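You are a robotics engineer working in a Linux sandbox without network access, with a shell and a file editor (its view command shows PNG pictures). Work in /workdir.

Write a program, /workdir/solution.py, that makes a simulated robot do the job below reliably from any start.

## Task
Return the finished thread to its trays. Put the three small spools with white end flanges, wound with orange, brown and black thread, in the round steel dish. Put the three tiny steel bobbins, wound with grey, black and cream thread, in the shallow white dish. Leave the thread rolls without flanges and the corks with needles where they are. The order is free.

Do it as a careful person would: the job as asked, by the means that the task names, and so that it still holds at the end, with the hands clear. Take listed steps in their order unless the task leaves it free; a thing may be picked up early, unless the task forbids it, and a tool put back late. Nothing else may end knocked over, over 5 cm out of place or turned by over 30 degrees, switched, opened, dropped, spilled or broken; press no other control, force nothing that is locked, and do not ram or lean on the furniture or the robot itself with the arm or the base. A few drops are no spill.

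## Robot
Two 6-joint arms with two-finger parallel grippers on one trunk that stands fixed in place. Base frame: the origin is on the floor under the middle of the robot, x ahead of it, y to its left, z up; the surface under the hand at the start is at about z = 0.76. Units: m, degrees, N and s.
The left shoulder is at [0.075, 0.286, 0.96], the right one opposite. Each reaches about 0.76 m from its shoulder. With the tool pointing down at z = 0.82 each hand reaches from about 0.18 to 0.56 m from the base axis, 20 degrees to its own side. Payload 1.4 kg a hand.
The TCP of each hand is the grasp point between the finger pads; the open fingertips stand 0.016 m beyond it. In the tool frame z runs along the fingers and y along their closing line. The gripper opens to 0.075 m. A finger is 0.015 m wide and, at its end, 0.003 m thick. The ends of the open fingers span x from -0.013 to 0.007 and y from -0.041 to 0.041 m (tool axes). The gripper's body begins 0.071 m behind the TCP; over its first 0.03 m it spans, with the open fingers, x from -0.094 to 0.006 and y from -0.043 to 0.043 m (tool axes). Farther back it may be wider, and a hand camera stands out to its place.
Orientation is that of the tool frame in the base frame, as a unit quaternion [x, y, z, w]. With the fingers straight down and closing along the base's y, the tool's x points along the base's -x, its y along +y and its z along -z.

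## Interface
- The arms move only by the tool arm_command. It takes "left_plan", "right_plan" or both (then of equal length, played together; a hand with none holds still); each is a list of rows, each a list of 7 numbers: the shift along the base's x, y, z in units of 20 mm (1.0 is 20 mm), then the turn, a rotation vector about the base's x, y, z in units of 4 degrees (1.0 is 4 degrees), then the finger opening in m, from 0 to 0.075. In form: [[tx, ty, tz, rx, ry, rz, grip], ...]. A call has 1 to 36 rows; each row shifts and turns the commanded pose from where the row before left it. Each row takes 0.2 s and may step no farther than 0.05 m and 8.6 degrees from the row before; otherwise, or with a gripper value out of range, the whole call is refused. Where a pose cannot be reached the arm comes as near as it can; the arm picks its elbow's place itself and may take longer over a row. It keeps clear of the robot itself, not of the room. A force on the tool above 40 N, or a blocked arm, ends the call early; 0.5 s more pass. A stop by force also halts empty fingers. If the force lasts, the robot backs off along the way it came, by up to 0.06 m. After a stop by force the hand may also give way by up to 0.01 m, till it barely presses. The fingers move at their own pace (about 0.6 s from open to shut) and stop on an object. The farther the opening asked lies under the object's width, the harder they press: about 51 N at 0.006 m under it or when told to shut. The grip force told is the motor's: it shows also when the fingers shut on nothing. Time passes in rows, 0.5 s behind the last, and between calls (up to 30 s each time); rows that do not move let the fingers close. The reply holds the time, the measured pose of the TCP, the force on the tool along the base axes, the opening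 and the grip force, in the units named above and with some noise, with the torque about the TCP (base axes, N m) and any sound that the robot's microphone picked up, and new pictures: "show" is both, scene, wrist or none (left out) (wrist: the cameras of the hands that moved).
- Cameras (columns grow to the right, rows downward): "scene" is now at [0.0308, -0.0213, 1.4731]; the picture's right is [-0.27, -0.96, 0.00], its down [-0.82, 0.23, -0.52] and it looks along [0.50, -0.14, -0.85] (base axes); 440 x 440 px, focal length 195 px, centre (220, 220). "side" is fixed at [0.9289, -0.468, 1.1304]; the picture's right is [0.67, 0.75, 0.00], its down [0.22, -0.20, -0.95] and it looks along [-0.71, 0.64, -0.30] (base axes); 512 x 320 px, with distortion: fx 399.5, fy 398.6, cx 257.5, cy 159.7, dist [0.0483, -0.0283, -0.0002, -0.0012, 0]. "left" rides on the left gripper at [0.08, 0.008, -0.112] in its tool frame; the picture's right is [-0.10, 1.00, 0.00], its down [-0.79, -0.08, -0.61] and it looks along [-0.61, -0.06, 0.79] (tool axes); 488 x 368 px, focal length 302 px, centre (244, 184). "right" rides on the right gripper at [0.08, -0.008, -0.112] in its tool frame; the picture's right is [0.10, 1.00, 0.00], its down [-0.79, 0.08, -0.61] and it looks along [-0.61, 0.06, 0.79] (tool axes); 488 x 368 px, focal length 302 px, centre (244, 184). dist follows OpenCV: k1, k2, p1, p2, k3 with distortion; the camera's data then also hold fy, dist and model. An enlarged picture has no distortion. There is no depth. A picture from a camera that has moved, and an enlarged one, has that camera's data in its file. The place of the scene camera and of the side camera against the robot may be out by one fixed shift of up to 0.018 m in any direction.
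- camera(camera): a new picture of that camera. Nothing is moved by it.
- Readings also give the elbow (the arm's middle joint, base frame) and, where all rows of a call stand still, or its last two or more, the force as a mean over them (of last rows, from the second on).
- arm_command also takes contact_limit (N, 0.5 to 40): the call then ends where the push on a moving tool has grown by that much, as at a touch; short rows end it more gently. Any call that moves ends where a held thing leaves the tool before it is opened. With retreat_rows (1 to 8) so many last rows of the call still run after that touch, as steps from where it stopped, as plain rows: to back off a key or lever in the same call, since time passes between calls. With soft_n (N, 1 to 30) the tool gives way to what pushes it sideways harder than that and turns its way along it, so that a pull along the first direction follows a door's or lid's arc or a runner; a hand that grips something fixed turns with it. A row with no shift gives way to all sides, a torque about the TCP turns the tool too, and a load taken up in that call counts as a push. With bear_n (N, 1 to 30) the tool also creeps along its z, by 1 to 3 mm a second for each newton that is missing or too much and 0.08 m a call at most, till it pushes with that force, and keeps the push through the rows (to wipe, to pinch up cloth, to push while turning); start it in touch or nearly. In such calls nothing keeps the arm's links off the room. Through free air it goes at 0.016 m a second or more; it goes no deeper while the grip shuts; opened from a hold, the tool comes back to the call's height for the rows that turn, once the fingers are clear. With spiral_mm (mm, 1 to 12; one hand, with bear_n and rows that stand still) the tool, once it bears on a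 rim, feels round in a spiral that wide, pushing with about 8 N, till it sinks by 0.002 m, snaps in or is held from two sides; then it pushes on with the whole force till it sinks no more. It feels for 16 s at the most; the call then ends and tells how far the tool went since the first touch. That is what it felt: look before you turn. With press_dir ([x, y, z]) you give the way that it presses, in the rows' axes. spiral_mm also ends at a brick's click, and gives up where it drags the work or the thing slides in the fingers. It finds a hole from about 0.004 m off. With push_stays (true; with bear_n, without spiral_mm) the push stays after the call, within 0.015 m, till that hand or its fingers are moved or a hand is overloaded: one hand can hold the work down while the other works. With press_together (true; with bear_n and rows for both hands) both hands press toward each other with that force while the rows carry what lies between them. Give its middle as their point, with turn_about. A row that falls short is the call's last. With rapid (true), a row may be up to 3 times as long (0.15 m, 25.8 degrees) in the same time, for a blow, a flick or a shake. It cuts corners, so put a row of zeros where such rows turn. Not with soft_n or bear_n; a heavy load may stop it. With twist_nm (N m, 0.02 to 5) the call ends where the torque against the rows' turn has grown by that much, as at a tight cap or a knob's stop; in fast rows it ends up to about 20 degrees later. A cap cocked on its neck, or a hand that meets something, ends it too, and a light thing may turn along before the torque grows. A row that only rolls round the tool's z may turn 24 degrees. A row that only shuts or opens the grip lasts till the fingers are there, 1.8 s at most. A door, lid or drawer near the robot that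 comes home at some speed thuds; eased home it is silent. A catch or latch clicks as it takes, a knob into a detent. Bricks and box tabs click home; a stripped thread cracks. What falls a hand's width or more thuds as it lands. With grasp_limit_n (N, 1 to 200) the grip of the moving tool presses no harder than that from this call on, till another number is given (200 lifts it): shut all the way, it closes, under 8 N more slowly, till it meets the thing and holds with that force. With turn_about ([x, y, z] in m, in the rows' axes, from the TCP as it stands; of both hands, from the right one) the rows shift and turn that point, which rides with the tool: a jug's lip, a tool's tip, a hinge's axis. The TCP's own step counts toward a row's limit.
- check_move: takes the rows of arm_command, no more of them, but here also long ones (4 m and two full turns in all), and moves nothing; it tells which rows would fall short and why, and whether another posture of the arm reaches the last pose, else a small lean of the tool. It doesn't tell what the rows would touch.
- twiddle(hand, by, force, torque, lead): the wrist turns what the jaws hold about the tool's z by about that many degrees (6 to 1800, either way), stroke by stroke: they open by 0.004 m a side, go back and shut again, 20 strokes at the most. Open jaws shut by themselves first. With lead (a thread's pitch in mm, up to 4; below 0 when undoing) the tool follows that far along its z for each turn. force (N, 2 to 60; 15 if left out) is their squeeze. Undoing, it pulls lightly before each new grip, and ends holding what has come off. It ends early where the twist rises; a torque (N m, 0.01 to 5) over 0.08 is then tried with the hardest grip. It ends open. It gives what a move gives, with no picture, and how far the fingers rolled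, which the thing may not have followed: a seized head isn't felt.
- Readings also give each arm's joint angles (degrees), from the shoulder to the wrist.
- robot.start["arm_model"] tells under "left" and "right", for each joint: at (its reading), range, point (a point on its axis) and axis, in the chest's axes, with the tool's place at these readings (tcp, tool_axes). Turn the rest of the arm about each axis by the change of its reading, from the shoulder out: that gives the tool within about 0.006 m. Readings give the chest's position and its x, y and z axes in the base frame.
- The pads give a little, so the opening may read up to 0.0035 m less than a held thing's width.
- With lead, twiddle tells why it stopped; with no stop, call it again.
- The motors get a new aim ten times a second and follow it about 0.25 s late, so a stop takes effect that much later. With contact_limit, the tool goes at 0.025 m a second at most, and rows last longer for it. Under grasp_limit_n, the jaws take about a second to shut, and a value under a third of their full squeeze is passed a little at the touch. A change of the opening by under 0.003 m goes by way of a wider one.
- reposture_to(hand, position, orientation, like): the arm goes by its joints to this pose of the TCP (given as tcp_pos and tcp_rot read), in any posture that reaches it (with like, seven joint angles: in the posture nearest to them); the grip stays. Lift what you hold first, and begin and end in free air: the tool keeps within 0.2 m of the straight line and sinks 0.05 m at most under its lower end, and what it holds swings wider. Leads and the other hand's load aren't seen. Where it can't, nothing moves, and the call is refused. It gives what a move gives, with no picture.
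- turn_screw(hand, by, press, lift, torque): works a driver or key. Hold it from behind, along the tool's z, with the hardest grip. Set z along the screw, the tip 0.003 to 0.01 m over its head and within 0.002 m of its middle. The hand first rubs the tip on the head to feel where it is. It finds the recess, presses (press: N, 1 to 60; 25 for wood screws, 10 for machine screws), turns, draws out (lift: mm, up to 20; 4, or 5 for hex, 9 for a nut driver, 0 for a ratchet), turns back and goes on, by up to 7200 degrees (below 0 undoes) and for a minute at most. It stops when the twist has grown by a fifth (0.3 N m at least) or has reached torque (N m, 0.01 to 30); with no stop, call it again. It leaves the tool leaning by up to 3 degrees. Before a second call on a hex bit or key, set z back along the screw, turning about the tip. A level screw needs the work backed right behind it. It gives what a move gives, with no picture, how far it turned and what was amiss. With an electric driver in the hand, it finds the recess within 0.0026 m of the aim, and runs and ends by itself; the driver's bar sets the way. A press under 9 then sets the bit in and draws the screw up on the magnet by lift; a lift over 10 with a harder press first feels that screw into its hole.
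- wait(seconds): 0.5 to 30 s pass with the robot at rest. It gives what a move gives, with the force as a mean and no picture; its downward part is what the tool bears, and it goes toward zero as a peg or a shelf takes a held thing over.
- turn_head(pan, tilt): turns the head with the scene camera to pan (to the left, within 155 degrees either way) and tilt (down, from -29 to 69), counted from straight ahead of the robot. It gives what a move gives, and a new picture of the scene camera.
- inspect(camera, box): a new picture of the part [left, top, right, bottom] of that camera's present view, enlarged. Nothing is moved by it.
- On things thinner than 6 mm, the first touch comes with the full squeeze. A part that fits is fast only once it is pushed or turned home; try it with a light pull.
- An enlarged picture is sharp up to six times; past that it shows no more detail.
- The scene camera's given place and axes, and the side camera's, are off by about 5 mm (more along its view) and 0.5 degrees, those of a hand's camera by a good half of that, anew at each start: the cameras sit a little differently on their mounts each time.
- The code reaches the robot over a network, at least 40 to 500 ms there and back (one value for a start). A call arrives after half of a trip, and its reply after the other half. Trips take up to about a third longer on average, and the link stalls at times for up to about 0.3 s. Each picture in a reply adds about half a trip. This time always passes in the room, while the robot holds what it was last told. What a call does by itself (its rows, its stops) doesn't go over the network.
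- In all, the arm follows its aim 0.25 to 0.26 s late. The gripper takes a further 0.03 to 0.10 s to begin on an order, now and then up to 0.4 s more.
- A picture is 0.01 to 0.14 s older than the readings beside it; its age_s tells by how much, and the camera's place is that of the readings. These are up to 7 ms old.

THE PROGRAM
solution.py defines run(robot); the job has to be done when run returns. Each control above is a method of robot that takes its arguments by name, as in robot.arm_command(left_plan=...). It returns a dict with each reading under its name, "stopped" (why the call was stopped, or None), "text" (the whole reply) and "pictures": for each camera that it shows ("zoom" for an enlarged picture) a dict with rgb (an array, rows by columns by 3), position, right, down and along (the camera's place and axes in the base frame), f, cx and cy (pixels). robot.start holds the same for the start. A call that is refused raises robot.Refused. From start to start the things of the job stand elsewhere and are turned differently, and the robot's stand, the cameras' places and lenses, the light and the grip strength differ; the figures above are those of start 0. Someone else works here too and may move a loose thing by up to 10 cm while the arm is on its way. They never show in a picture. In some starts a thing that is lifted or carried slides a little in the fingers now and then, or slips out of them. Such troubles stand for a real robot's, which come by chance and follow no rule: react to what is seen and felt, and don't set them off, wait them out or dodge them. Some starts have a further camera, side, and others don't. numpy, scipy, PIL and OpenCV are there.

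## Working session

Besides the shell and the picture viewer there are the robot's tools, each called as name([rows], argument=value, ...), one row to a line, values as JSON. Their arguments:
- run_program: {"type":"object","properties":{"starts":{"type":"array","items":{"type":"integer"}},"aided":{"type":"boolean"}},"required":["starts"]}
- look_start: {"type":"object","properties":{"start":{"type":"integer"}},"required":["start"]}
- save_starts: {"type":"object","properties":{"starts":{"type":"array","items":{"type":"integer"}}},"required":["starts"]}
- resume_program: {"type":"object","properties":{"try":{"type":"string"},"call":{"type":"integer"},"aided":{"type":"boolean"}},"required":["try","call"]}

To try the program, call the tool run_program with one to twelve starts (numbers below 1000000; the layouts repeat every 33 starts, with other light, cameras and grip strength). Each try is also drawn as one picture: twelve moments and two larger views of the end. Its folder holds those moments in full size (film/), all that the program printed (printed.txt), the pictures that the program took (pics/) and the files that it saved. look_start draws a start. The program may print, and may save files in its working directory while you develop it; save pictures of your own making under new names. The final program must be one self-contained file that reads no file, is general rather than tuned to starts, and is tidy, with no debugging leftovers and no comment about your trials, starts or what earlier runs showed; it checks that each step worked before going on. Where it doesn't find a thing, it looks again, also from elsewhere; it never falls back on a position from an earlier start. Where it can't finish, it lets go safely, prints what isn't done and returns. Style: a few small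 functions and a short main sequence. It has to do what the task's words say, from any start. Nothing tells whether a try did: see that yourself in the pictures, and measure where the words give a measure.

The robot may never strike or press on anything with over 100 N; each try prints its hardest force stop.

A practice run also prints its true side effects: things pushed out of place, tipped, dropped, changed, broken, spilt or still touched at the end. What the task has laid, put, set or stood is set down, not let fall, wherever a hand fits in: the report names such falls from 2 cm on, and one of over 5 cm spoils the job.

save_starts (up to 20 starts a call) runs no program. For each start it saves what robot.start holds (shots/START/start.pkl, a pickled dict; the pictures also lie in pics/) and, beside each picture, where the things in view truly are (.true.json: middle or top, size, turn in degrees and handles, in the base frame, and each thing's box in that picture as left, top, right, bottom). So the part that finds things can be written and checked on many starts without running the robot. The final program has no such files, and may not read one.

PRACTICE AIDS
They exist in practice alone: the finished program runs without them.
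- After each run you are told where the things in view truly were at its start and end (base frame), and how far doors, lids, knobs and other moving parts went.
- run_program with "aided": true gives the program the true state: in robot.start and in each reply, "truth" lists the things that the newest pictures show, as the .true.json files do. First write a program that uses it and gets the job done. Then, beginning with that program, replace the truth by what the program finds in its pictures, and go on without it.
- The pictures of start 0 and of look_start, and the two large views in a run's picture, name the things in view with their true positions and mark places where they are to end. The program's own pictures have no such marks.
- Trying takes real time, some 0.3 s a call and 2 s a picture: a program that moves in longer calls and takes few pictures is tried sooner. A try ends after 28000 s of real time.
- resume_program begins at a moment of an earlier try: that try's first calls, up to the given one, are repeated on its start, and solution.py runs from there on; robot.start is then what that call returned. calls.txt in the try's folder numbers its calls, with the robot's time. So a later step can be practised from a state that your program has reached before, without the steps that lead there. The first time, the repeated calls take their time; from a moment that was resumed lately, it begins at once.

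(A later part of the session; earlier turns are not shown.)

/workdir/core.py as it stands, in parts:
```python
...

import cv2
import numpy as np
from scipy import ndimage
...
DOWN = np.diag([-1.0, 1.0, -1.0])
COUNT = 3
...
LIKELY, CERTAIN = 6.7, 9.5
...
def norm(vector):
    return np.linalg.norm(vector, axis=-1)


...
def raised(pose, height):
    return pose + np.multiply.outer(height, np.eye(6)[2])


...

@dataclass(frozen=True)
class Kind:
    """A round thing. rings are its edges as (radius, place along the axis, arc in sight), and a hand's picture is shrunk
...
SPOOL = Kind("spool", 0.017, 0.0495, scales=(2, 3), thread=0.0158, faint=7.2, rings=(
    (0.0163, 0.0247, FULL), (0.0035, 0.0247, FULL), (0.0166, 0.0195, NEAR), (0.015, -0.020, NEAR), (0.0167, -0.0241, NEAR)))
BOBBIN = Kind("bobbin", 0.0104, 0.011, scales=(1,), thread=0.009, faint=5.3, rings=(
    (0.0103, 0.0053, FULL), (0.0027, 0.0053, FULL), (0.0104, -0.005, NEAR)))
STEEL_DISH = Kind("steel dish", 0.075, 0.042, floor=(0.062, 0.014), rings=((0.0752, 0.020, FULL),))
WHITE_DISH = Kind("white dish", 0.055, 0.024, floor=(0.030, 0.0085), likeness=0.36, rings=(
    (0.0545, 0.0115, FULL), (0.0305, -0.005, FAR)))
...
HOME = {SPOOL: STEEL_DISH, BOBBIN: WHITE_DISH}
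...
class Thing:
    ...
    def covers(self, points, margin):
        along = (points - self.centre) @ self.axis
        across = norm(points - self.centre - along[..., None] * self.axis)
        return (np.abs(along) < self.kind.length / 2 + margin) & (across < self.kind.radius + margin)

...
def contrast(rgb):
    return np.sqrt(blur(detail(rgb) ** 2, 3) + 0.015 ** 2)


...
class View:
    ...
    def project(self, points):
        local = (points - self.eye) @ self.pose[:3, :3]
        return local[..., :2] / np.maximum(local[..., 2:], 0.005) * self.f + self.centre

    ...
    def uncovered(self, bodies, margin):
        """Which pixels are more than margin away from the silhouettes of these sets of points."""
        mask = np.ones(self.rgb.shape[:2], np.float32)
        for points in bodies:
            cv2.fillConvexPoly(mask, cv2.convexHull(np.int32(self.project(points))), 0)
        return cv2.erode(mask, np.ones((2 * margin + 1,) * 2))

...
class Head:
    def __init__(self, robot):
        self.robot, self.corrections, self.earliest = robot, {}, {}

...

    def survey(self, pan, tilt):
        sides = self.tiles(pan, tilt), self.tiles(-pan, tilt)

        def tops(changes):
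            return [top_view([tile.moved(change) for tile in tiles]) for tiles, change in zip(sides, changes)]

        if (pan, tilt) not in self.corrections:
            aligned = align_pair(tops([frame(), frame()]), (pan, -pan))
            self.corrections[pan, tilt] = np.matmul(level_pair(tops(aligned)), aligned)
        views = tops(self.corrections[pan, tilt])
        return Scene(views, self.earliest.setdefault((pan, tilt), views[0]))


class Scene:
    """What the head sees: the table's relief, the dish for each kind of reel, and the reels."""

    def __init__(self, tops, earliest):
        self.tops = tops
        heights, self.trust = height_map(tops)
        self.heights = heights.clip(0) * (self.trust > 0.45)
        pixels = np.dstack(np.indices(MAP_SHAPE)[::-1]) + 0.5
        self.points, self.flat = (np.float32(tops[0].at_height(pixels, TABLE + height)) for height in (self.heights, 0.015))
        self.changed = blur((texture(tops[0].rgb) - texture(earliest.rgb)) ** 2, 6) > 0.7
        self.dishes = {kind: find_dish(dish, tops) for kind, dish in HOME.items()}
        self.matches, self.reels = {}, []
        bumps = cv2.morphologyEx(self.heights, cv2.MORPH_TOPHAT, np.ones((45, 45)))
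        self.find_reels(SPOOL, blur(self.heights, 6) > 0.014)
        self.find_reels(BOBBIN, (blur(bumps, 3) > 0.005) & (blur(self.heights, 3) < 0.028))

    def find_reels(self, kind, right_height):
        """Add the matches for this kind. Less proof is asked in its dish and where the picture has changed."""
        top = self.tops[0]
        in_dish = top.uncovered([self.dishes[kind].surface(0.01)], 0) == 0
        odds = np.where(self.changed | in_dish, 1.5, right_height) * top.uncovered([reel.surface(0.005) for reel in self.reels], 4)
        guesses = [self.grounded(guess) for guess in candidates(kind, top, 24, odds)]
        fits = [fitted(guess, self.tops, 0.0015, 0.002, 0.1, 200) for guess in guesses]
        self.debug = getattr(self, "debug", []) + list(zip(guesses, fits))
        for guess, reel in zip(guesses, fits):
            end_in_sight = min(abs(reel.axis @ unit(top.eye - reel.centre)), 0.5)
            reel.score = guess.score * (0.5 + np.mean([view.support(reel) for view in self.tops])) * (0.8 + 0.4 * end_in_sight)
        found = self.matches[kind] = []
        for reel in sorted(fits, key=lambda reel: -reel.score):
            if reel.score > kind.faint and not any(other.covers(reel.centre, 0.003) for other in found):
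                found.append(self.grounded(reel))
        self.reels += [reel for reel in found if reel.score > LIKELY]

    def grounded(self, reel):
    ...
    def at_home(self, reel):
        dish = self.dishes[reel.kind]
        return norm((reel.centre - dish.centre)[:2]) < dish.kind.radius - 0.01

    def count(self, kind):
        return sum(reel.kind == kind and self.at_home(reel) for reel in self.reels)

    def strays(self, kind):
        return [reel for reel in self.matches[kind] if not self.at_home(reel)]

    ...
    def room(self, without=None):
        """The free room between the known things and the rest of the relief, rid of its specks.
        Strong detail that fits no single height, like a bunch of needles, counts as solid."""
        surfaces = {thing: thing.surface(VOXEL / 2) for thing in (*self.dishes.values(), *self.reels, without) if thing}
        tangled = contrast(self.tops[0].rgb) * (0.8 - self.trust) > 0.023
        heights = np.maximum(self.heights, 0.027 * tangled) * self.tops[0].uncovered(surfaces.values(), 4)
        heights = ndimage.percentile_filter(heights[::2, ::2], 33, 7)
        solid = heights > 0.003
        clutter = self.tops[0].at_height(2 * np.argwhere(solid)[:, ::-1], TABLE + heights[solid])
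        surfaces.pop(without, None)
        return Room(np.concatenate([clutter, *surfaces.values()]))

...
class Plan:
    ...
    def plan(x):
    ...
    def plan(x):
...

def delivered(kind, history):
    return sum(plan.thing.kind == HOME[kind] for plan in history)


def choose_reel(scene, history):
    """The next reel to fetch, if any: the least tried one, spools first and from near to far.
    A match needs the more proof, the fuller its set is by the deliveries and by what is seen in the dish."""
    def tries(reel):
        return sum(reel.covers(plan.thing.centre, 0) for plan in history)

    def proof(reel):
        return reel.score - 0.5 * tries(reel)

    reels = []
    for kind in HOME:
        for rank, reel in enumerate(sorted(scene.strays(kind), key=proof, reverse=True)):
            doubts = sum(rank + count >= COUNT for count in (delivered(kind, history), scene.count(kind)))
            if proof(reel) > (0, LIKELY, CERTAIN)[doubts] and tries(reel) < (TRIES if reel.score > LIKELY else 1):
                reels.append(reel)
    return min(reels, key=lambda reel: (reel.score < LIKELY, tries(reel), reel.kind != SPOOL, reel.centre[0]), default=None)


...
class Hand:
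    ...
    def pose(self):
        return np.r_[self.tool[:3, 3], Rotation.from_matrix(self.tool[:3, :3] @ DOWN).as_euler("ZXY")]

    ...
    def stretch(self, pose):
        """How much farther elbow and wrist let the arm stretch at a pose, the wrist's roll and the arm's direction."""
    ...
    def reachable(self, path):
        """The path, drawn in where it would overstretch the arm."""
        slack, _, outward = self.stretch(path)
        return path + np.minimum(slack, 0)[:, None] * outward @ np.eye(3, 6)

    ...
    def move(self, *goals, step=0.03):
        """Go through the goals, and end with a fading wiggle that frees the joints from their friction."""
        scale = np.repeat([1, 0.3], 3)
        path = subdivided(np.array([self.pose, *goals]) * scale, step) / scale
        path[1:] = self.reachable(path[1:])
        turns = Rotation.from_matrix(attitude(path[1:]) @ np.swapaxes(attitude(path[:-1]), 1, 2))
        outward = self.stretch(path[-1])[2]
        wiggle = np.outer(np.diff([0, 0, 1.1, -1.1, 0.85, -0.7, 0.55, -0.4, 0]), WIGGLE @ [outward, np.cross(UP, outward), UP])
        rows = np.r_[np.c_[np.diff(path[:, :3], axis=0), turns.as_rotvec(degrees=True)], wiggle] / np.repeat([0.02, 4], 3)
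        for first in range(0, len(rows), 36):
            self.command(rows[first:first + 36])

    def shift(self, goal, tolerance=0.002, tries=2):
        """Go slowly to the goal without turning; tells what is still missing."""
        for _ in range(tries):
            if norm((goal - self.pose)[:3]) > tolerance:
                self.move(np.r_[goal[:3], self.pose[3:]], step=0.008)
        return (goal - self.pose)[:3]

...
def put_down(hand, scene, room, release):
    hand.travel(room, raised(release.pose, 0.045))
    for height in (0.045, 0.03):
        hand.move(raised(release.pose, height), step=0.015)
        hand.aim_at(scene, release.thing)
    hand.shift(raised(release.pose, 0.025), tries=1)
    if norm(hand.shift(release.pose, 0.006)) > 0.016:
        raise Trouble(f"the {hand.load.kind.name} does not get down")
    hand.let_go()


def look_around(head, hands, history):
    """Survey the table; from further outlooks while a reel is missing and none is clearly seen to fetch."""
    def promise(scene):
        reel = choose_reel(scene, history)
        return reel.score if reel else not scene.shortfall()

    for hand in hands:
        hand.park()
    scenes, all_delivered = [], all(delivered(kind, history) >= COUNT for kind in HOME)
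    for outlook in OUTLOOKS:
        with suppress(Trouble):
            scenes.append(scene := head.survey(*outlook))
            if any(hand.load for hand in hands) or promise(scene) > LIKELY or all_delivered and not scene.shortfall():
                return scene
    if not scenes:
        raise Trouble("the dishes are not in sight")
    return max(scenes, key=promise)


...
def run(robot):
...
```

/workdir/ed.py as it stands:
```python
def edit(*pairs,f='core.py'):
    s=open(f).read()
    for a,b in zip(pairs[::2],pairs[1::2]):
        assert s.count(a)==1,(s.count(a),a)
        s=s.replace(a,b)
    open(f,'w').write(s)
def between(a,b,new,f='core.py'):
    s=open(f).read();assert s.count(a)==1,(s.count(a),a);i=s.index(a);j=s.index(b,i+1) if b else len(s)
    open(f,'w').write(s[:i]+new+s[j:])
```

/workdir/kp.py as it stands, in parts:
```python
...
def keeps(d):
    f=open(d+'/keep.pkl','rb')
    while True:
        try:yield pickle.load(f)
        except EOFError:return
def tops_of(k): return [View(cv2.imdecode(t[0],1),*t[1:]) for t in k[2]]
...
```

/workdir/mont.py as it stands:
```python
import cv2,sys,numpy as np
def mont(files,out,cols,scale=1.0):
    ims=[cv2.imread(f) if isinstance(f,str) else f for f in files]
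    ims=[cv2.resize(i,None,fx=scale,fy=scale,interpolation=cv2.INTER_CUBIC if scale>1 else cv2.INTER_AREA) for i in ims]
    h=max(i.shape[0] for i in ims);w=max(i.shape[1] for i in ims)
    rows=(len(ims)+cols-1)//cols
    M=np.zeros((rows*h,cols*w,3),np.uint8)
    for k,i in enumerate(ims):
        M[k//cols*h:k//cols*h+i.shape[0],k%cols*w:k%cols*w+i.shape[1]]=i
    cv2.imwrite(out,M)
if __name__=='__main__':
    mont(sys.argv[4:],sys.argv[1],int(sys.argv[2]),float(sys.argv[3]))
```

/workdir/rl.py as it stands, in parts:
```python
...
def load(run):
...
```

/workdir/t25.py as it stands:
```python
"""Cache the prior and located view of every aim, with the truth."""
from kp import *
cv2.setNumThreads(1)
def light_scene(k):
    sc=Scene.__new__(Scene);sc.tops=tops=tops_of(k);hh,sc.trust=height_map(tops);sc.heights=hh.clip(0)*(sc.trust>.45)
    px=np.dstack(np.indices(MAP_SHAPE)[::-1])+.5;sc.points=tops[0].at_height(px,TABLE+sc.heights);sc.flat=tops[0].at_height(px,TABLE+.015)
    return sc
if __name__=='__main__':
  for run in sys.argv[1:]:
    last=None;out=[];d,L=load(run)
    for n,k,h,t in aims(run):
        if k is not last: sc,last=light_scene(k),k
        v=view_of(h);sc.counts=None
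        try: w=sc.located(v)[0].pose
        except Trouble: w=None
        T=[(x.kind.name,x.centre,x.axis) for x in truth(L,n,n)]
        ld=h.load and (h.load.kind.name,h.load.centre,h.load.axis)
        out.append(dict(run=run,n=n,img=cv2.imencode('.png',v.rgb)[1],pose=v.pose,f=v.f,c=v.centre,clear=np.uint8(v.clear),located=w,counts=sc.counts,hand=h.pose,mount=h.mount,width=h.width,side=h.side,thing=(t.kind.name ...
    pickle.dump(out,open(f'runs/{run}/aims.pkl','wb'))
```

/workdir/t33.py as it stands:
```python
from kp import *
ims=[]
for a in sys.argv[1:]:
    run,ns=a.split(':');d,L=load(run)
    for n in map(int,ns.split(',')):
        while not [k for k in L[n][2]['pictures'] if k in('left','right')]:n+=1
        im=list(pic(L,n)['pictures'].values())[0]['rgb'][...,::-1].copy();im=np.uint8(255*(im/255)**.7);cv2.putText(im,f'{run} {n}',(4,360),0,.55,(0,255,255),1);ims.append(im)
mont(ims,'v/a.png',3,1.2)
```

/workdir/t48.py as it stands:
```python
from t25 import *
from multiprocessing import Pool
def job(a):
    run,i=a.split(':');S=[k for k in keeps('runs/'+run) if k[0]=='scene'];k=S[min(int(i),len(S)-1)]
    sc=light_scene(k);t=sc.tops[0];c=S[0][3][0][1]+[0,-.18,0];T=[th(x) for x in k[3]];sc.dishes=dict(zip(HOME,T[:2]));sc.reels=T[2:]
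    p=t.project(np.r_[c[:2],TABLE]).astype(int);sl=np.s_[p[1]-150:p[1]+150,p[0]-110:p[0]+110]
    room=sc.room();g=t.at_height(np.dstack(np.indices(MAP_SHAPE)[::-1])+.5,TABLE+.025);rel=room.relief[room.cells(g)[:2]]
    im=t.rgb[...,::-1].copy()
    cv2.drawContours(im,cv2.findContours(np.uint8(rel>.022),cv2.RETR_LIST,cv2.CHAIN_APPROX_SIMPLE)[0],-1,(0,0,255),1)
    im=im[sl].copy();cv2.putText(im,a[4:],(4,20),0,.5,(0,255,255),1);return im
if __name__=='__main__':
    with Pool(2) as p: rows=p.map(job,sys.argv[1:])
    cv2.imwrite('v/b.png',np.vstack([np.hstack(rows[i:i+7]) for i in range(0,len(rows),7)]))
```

```bash
cd /workdir && cat rl.py | head -20; cat > t49.py <<'EOF'
from kp import *
d,L=load(sys.argv[1])
for n in range(int(sys.argv[2]),int(sys.argv[3])+1):
    name,kw,r=L[n]
    if name!='arm_command': continue
    side='left' if 'left_plan' in kw else 'right';P=np.array(kw[side+'_plan'])
    print(n,side,len(P),'cmd',P[:,:3].sum(0)*20,P[:,3:6].sum(0)*4,'pos',np.array(r[side+'_tcp_pos'])*1e3,'eul',Rotation.from_matrix(Rotation.from_quat(r[side+'_tcp_rot']).as_matrix()@DOWN).as_euler('ZXY',degrees=True),'F',r[side+'_force'],'J',r[side+'_joint angles'])
    for t in r.get('truth',[]):
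        if t['name'] in('bobbin','button dish') and len(sys.argv)>4: print('    ',t['name'],t['centre'],t['yaw'],t['tilt'])
EOF
python t49.py 018_start25 229 232;python t49.py 018_start25 251 262 1;python t33.py 018_start25:253,255
```

```text
import pickle,glob,cv2,numpy as np
def load(run):
    d=glob.glob(f'runs/{run}')[0];f=open(d+'/log.pkl','rb');L=[]
    while True:
        try:L.append(pickle.load(f))
        except EOFError:break
    files={k:iter(sorted(glob.glob(f'{d}/pics/*_{k}.png'),key=lambda p:int(p.split('/')[-1].split('_')[0]))) for k in('left','right','scene','side','zoom')}
    for _,_,r in L:
        if isinstance(r,dict):
            for k,v in r['pictures'].items(): v['file']=next(files[k],None)
    return d,L
def pic(L,n):
    r=dict(L[n][2]);r['pictures']={k:dict(v,rgb=cv2.imread(v['file'])[...,::-1].copy()) for k,v in r['pictures'].items()}
    return r
229 right 16 cmd [-0.   0.  57.5] [-0.  0.  0.] pos [ 425.4 -102.7  840.7] eul [94.5 -1.5  1.4] F [-0.6, -2.0, -1.5] J [34.5, 40.9, 0.0, 81.2, 57.2, 92.0, -60.1]
230 right 36 cmd [ 45.1 218.9   5.3] [  13.     5.7 -158.3] pos [442.6  24.1 837.1] eul [-2.7  9.2  3.6] F [-6.3, -4.0, -0.8] J [34.2, 74.0, 0.0, 20.7, 82.6, 80.5, 36.8]
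231 right 1 cmd [-1.1  0.2 -2.6] [-0.3  0.3  0.1] pos [444.1  26.4 843.7] eul [-2.4  9.8  2.9] F [-4.2, -1.7, 0.2] J [34.2, 73.4, 0.0, 20.4, 82.5, 80.5, 36.8]
232 right 24 cmd [-117.1 -385.5   48.7] [-9.4 -4.5  4.2] pos [ 324.2 -357.3  890.7] eul [ 1.8  0.6 -1. ] F [0.9, -0.5, -0.3] J [-10.7, 11.6, 0.0, 112.3, 55.3, 89.2, -12.6]
251 right 29 cmd [145.  473.5  -0. ] [ 18.9  -5.8 -64.6] pos [470.3 113.1 891. ] eul [-63.9  20.6   3.9] F [1.0, 0.4, -0.2] J [41.4, 53.7, 0.0, 50.8, 54.7, 91.5, 104.3]
     bobbin [0.479, 0.104, 0.872] -145.0 108
     button dish [0.49, 0.11, 0.772] -90.0 0
     bobbin [0.471, 0.11, 0.778] 60.0 90
     bobbin [0.488, 0.132, 0.774] -47.0 0
252 right 12 cmd [ -1.1   3.1 -47.6] [ 2.8 -0.6  1. ] pos [468.4 117.2 840.8] eul [-63.8  22.3   6. ] F [3.2, 2.4, -0.1] J [41.3, 53.8, 0.0, 63.3, 39.9, 89.8, 104.0]
     bobbin [0.476, 0.109, 0.822] -140.0 110
     button dish [0.49, 0.11, 0.772] -90.0 0
     bobbin [0.471, 0.11, 0.778] 60.0 90
     bobbin [0.488, 0.132, 0.774] -47.0 0
253 right 1 cmd [0. 0. 0.] [0. 0. 0.] pos [468.4 117.2 840.8] eul [-63.8  22.3   6. ] F [1.5, 2.3, 0.5] J [41.3, 53.8, 0.0, 63.3, 39.9, 89.8, 104.0]
     bobbin [0.476, 0.109, 0.822] -140.0 110
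     button dish [0.49, 0.11, 0.772] -90.0 0
     bobbin [0.471, 0.11, 0.778] 60.0 90
     bobbin [0.488, 0.132, 0.774] -47.0 0
254 right 9 cmd [ -1.2   0.7 -11.9] [ 0.1 -0.7  0.3] pos [467.4 118.7 830.3] eul [-63.3  23.1   6. ] F [-4.8, -3.9, -0.8] J [41.5, 53.9, 0.0, 65.9, 36.4, 89.9, 103.6]
     bobbin [0.477, 0.109, 0.811] -140.0 111
     button dish [0.49, 0.11, 0.772] -90.0 0
     bobbin [0.471, 0.11, 0.778] 60.0 90
     bobbin [0.488, 0.132, 0.774] -47.0 0
255 right 1 cmd [0. 0. 0.] [0. 0. 0.] pos [467.5 118.5 830.4] eul [-63.3  23.1   6. ] F [-1.9, -2.5, -1.4] J [41.5, 53.9, 0.0, 65.8, 36.4, 89.9, 103.6]
     bobbin [0.476, 0.109, 0.811] -140.0 111
     button dish [0.49, 0.11, 0.772] -90.0 0
     bobbin [0.471, 0.11, 0.778] 60.0 90
     bobbin [0.488, 0.132, 0.774] -47.0 0
256 right 9 cmd [-1.5  0.7 -6.9] [-0.  0.  0.] pos [467.  119.1 826.2] eul [-63.1  23.5   5.8] F [2.8, 2.4, 0.3] J [41.7, 54.0, 0.0, 66.8, 35.1, 90.1, 103.6]
     bobbin [0.476, 0.11, 0.807] -140.0 111
     button dish [0.49, 0.11, 0.772] -90.0 0
     bobbin [0.471, 0.11, 0.778] 60.0 90
     bobbin [0.488, 0.132, 0.774] -47.0 0
257 right 12 cmd [ -1.    0.1 -27.7] [-0. -0.  0.] pos [473.6 126.1 811.4] eul [-64.   26.    7.2] F [-3.7, -2.9, 1.7] J [41.7, 55.6, 0.0, 68.7, 28.8, 89.8, 104.0]
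     bobbin [0.483, 0.117, 0.793] -139.0 114
     button dish [0.49, 0.11, 0.772] -90.0 0
     bobbin [0.47, 0.112, 0.778] 57.0 90
     bobbin [0.488, 0.132, 0.774] -47.0 0
258 right 11 cmd [ -7.6  -6.9 -12.9] [0. 0. 0.] pos [467.8 121.8 798.3] eul [-64.3  26.3   7.6] F [0.9, 1.4, 2.5] J [41.7, 55.0, 0.0, 73.3, 24.4, 89.6, 104.3]
     bobbin [0.478, 0.113, 0.78] -138.0 114
     button dish [0.486, 0.108, 0.772] -87.0 0
     bobbin [0.458, 0.103, 0.778] 102.0 90
     bobbin [0.486, 0.133, 0.774] -34.0 0
259 right 3 cmd [0. 0. 0.] [0. 0. 0.] pos [469.  122.5 800.2] eul [-64.2  26.4   7.7] F [0.7, 0.8, 0.8] J [41.6, 55.0, 0.0, 73.0, 24.5, 89.6, 104.1]
     bobbin [0.479, 0.111, 0.778] -65.0 90
     button dish [0.483, 0.107, 0.772] -87.0 0
     bobbin [0.455, 0.101, 0.778] 104.0 90
     bobbin [0.484, 0.132, 0.774] -34.0 0
260 right 16 cmd [-16.3  -7.1  53.3] [-0.  0.  0.] pos [441.6 103.7 832.7] eul [-63.3  22.5   5.8] F [0.6, 0.7, -1.3] J [42.3, 47.1, 0.0, 77.6, 32.0, 90.2, 104.4]
     bobbin [0.471, 0.104, 0.779] -64.0 90
     button dish [0.475, 0.101, 0.772] -83.0 0
     bobbin [0.449, 0.092, 0.779] 111.0 90
     bobbin [0.473, 0.126, 0.774] -30.0 0
261 right 3 cmd [0. 0. 0.] [0. 0. 0.] pos [441.3 103.6 832.7] eul [-63.2  22.5   5.8] F [-0.4, -1.0, -1.0] J [42.3, 47.1, 0.0, 77.6, 32.1, 90.2, 104.4]
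     bobbin [0.471, 0.104, 0.779] -64.0 90
     button dish [0.475, 0.101, 0.772] -83.0 0
     bobbin [0.449, 0.092, 0.779] 111.0 90
     bobbin [0.473, 0.126, 0.774] -30.0 0
262 right 12 cmd [-9.1 -4.1 28.3] [-0.  0.  0.] pos [431.7  99.3 860.8] eul [-63.3  22.5   5.9] F [-1.0, -1.4, -0.8] J [42.7, 42.7, 0.0, 78.7, 35.5, 90.3, 104.6]
     bobbin [0.471, 0.104, 0.779] -64.0 90
     button dish [0.475, 0.101, 0.772] -83.0 0
     bobbin [0.449, 0.092, 0.779] 111.0 90
     bobbin [0.473, 0.126, 0.774] -30.0 0
```

View /workdir/v/a.png

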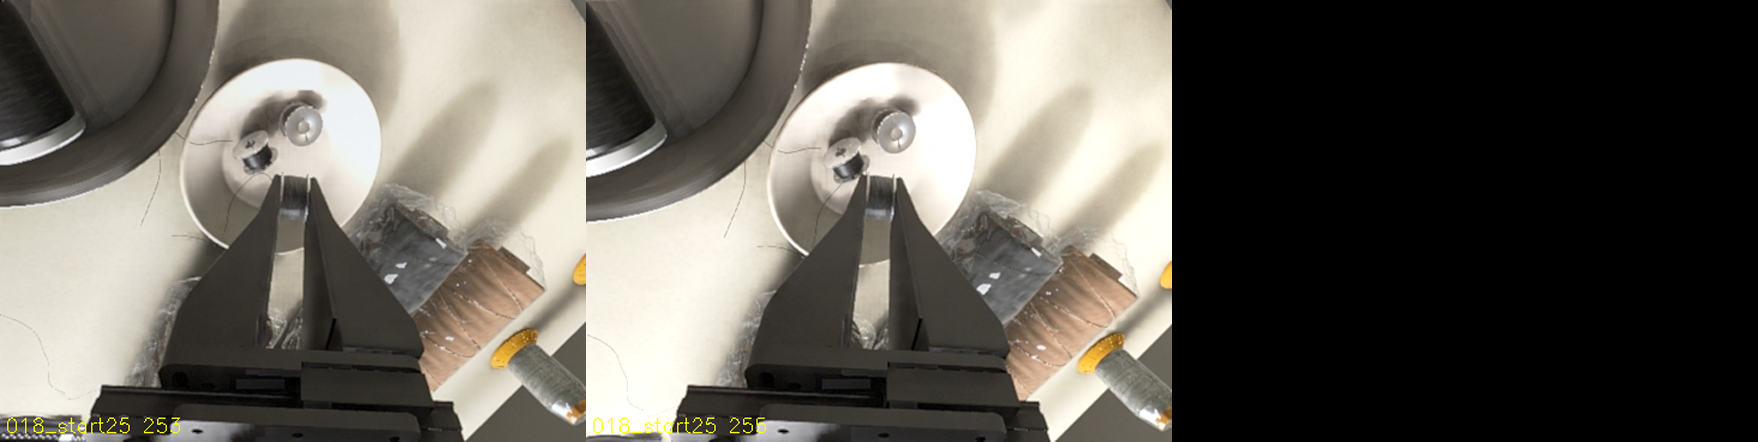

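```bash
cd /workdir && cat > t50.py <<'EOF'
"""Scores of the in-dish bobbins, with picture."""
from t25 import *
from multiprocessing import Pool
import dataclasses
def job(run):
    S=[k for k in keeps('runs/'+run) if k[0]=='scene'];o=[];d,L=load(run)
    object.__setattr__(BOBBIN,'faint',2.);core.HOME.clear();core.HOME.update({SPOOL:STEEL_DISH,BOBBIN:WHITE_DISH})
    for k in S[5:7]:
        sc=Scene(tops_of(k),tops_of(S[0])[0]);t=sc.tops[0];p=t.project(sc.dishes[BOBBIN].centre)
        im=cv2.resize(cv2.getRectSubPix(t.rgb[...,::-1].copy(),(150,150),(float(p[0]),float(p[1]))),None,fx=2,fy=2,interpolation=cv2.INTER_CUBIC)
        for r in [r for r in sc.matches[BOBBIN] if sc.at_home(r)][:4]:
            q=((t.project(r.centre)-p)*2+150).astype(int);cv2.putText(im,'%.1f'%r.score,(int(q[0])-12,int(q[1])+5),0,.5,(0,0,255),2)
        cv2.putText(im,f'{run[4:]} {k[1]}',(4,14),0,.5,(0,160,0),1);o.append(im)
    return o
if __name__=='__main__':
    with Pool(2) as p: rows=sum(p.map(job,sys.argv[1:]),[])
    cv2.imwrite('v/b.png',np.vstack([np.hstack(rows[i:i+5]) for i in range(0,len(rows),5)]))
EOF
python t50.py $(ls runs | grep 018_)
```

```text
(no output)
```

View /workdir/v/b.png

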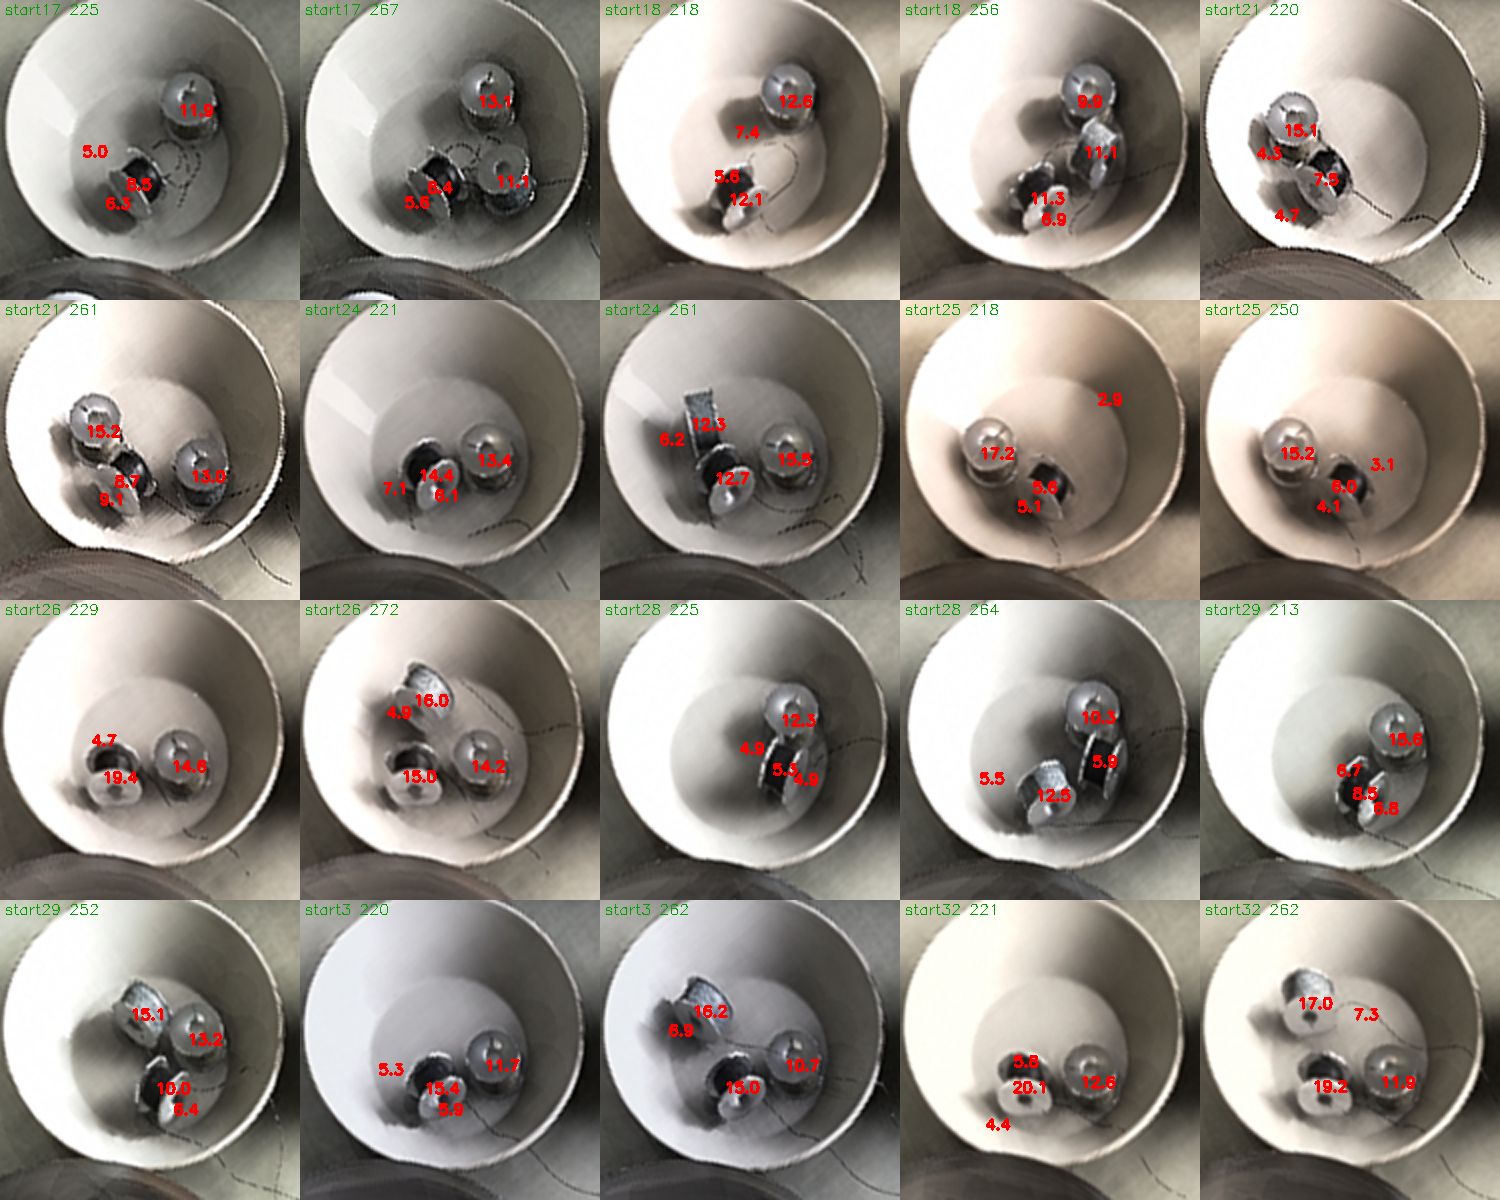

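```bash
cd /workdir && cat > e21.py <<'EOF'
from ed import *
edit('    def survey(self, pan, tilt):','    def survey(self, pan, tilt, delivered):',
'return Scene(views, self.earliest.setdefault((pan, tilt), views[0]))','return Scene(views, self.earliest.setdefault((pan, tilt), views[0]), delivered)',
'''    def __init__(self, tops, earliest):
        self.tops = tops
''','''    def __init__(self, tops, earliest, delivered):
        self.tops, self.delivered = tops, delivered
''',
'            if reel.score > kind.faint and not any(other.covers(reel.centre, 0.003) for other in found):','            if not any(other.covers(reel.centre, 0.004) for other in found):',
'''        self.reels += [reel for reel in found if reel.score > LIKELY]
''','''        brought = list(filter(self.at_home, found))[:min(self.delivered[kind], COUNT - 1)]
        self.reels += [reel for reel in found if reel.score > LIKELY or reel in brought]
''',
'''        return sum(reel.kind == kind and self.at_home(reel) for reel in self.reels)''',
'''        return sum(reel.score > LIKELY and self.at_home(reel) for reel in self.matches[kind])''',
'''in self.matches[kind] if not self.at_home(reel)]''','''in self.matches[kind] if reel.score > kind.faint and not self.at_home(reel)]''',
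'''def delivered(kind, history):
    return sum(plan.thing.kind == HOME[kind] for plan in history)


''','',
'for count in (delivered(kind, history), scene.count(kind))','for count in (scene.delivered[kind], scene.count(kind))',
'''    scenes, all_delivered = [], all(delivered(kind, history) >= COUNT for kind in HOME)
''','''    delivered = {kind: sum(plan.thing.kind == dish for plan in history) for kind, dish in HOME.items()}
    scenes, all_delivered = [], min(delivered.values()) >= COUNT
''','head.survey(*outlook)','head.survey(*outlook, delivered)',
'''        tangled = contrast(self.tops[0].rgb) * (0.8 - self.trust) > 0.023
        heights = np.maximum(self.heights, 0.027 * tangled) * self.tops[0].uncovered(surfaces.values(), 4)
        heights = ndimage.percentile_filter(heights[::2, ::2], 33, 7)
''','''        unknown = self.tops[0].uncovered(surfaces.values(), 4)
        patches = ndimage.label(unknown * contrast(self.tops[0].rgb) * (0.8 - self.trust) > 0.021)[0]
        tangled = (patches > 0) & (np.bincount(patches.ravel())[patches] > 400)
        heights = ndimage.percentile_filter(np.maximum(unknown * self.heights, 0.027 * tangled)[::2, ::2], 33, 7)
''',
'''        """The path, drawn in where it would overstretch the arm."""
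        slack, _, outward = self.stretch(path)
        return path + np.minimum(slack, 0)[:, None]''','''        """The path, drawn in where it would overstretch the arm; further in the midst of a turn."""
        slack, _, outward = self.stretch(path)
        turning = np.abs(path[:, 3] - path[[0, -1], 3:4]).min(axis=0).clip(0, 1)
        return path + np.minimum(slack - 0.025 * turning, 0)[:, None]''',
'path[1:] = self.reachable(path[1:])','path[1:] = self.reachable(path)[1:]',
'''    hand.shift(raised(release.pose, 0.025), tries=1)
    if norm(hand.shift(release.pose, 0.006)) > 0.016:
''','''    for height in (0.025, 0):
        hand.shift(raised(release.pose, height), tries=1)
    hand.shift(np.r_[hand.pose[:2], release.pose[2:]], 0.008, tries=1)
    if norm((hand.pose - release.pose)[:3]) > 0.016:
''')
edit("import cv2\nimport numpy","import cv2\nimport numpy")
EOF
python e21.py; python t48.py $(for s in 3 21 17 18 24; do echo 018_start$s:3; done; for s in 25 26 28 29 32; do echo 018_start$s:0; done; for s in 7 11 12 13 16 22 27 31; do echo 017_start$s:3; done) 011_start2:0 011_start4:0 011_start9:0
```

```text
(no output)
```

View /workdir/v/b.png

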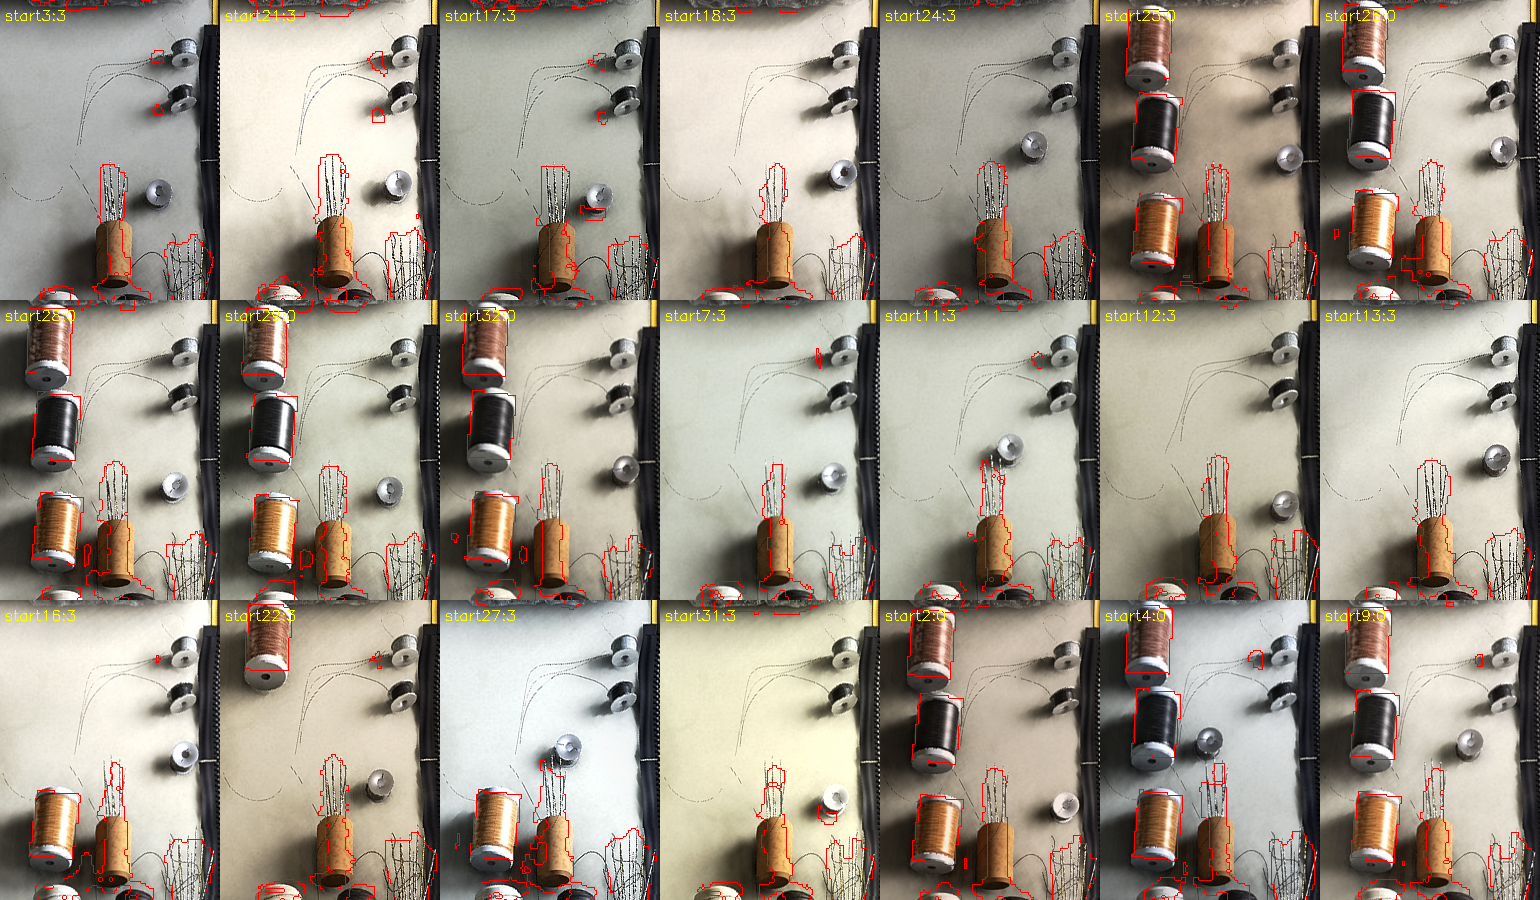

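```bash
cd /workdir && cat > e22.py <<'EOF'
from ed import *
edit('''        patches = ndimage.label(unknown * contrast(self.tops[0].rgb) * (0.8 - self.trust) > 0.021)[0]
        tangled = (patches > 0) & (np.bincount(patches.ravel())[patches] > 400)
''','''        tangled = large_patches(unknown * contrast(self.tops[0].rgb) * (0.8 - self.trust) > 0.021)
''','''@dataclass
class View:''','''def large_patches(mask):
    patches = ndimage.label(ndimage.binary_opening(mask, np.ones((6, 6))))[0]
    return (patches > 0) & (np.bincount(patches.ravel())[patches] > 400)


@dataclass
class View:''')
EOF
python e22.py; python t48.py $(for s in 3 21 17 18 24; do echo 018_start$s:3; done; for s in 25 26 28 29 32; do echo 018_start$s:0; done; for s in 7 11 12 13 16 22 27 31; do echo 017_start$s:3; done) 011_start2:0 011_start4:0 011_start9:0; cat t37.py
```

```text
from kp import *
cv2.setNumThreads(1)
class R: pass
for run in sys.argv[1:]:
    d,L=load(run);r=R();r.start=pic(L,0);hands=[Hand(r,h) for h in('left','right')]
    S=[k for k in keeps(d) if k[0]=='scene']
    for k in S[:1]:
        sc=Scene(tops_of(k),tops_of(S[0])[0]);reel=choose_reel(sc,[])
        if not reel: continue
        room=sc.room(reel);print(run,k[1],reel.kind.name,reel.centre*1e3,reel.axis,'dish',sc.dishes[reel.kind].centre*1e3,'spot',room.bare_spot().centre*1e3,room.clearance(room.bare_spot().centre[None])*1e3)
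        heading = np.arctan2(reel.axis[1], reel.axis[0] + 1e-9) % (np.pi / 2)
        for hand in hands:
            for yaw in heading + np.arange(-2, 2) * np.pi / 2:
                g=plan_grasp(hand,room,reel,yaw)
                if g.cost>40: continue
                ld=in_hand(reel,g.pose);p=plan_release(hand,sc,room,ld,sc.dishes[reel.kind])
                print('  ',hand.side[0],np.degrees(g.pose[3:]).round(),'op %.0f cost %.1f str %.1f cl %.1f'%(g.opening*1e3,g.cost,hand.strain(raised(backed(g.pose,.03),.04)),1e3*room.clearance(carried(g.pose,gripper(g.opening)))),'|',((p.pose[:2]-p.thing.centre[:2])*1e3).round(),np.degrees(p.pose[3:]).round(),'cost %.1f str %.1f cl %.1f'%(p.cost,hand.strain(raised(p.pose,.06)),1e3*room.clearance(carried(p.pose,gripper(p.opening)))),flush=True)
```

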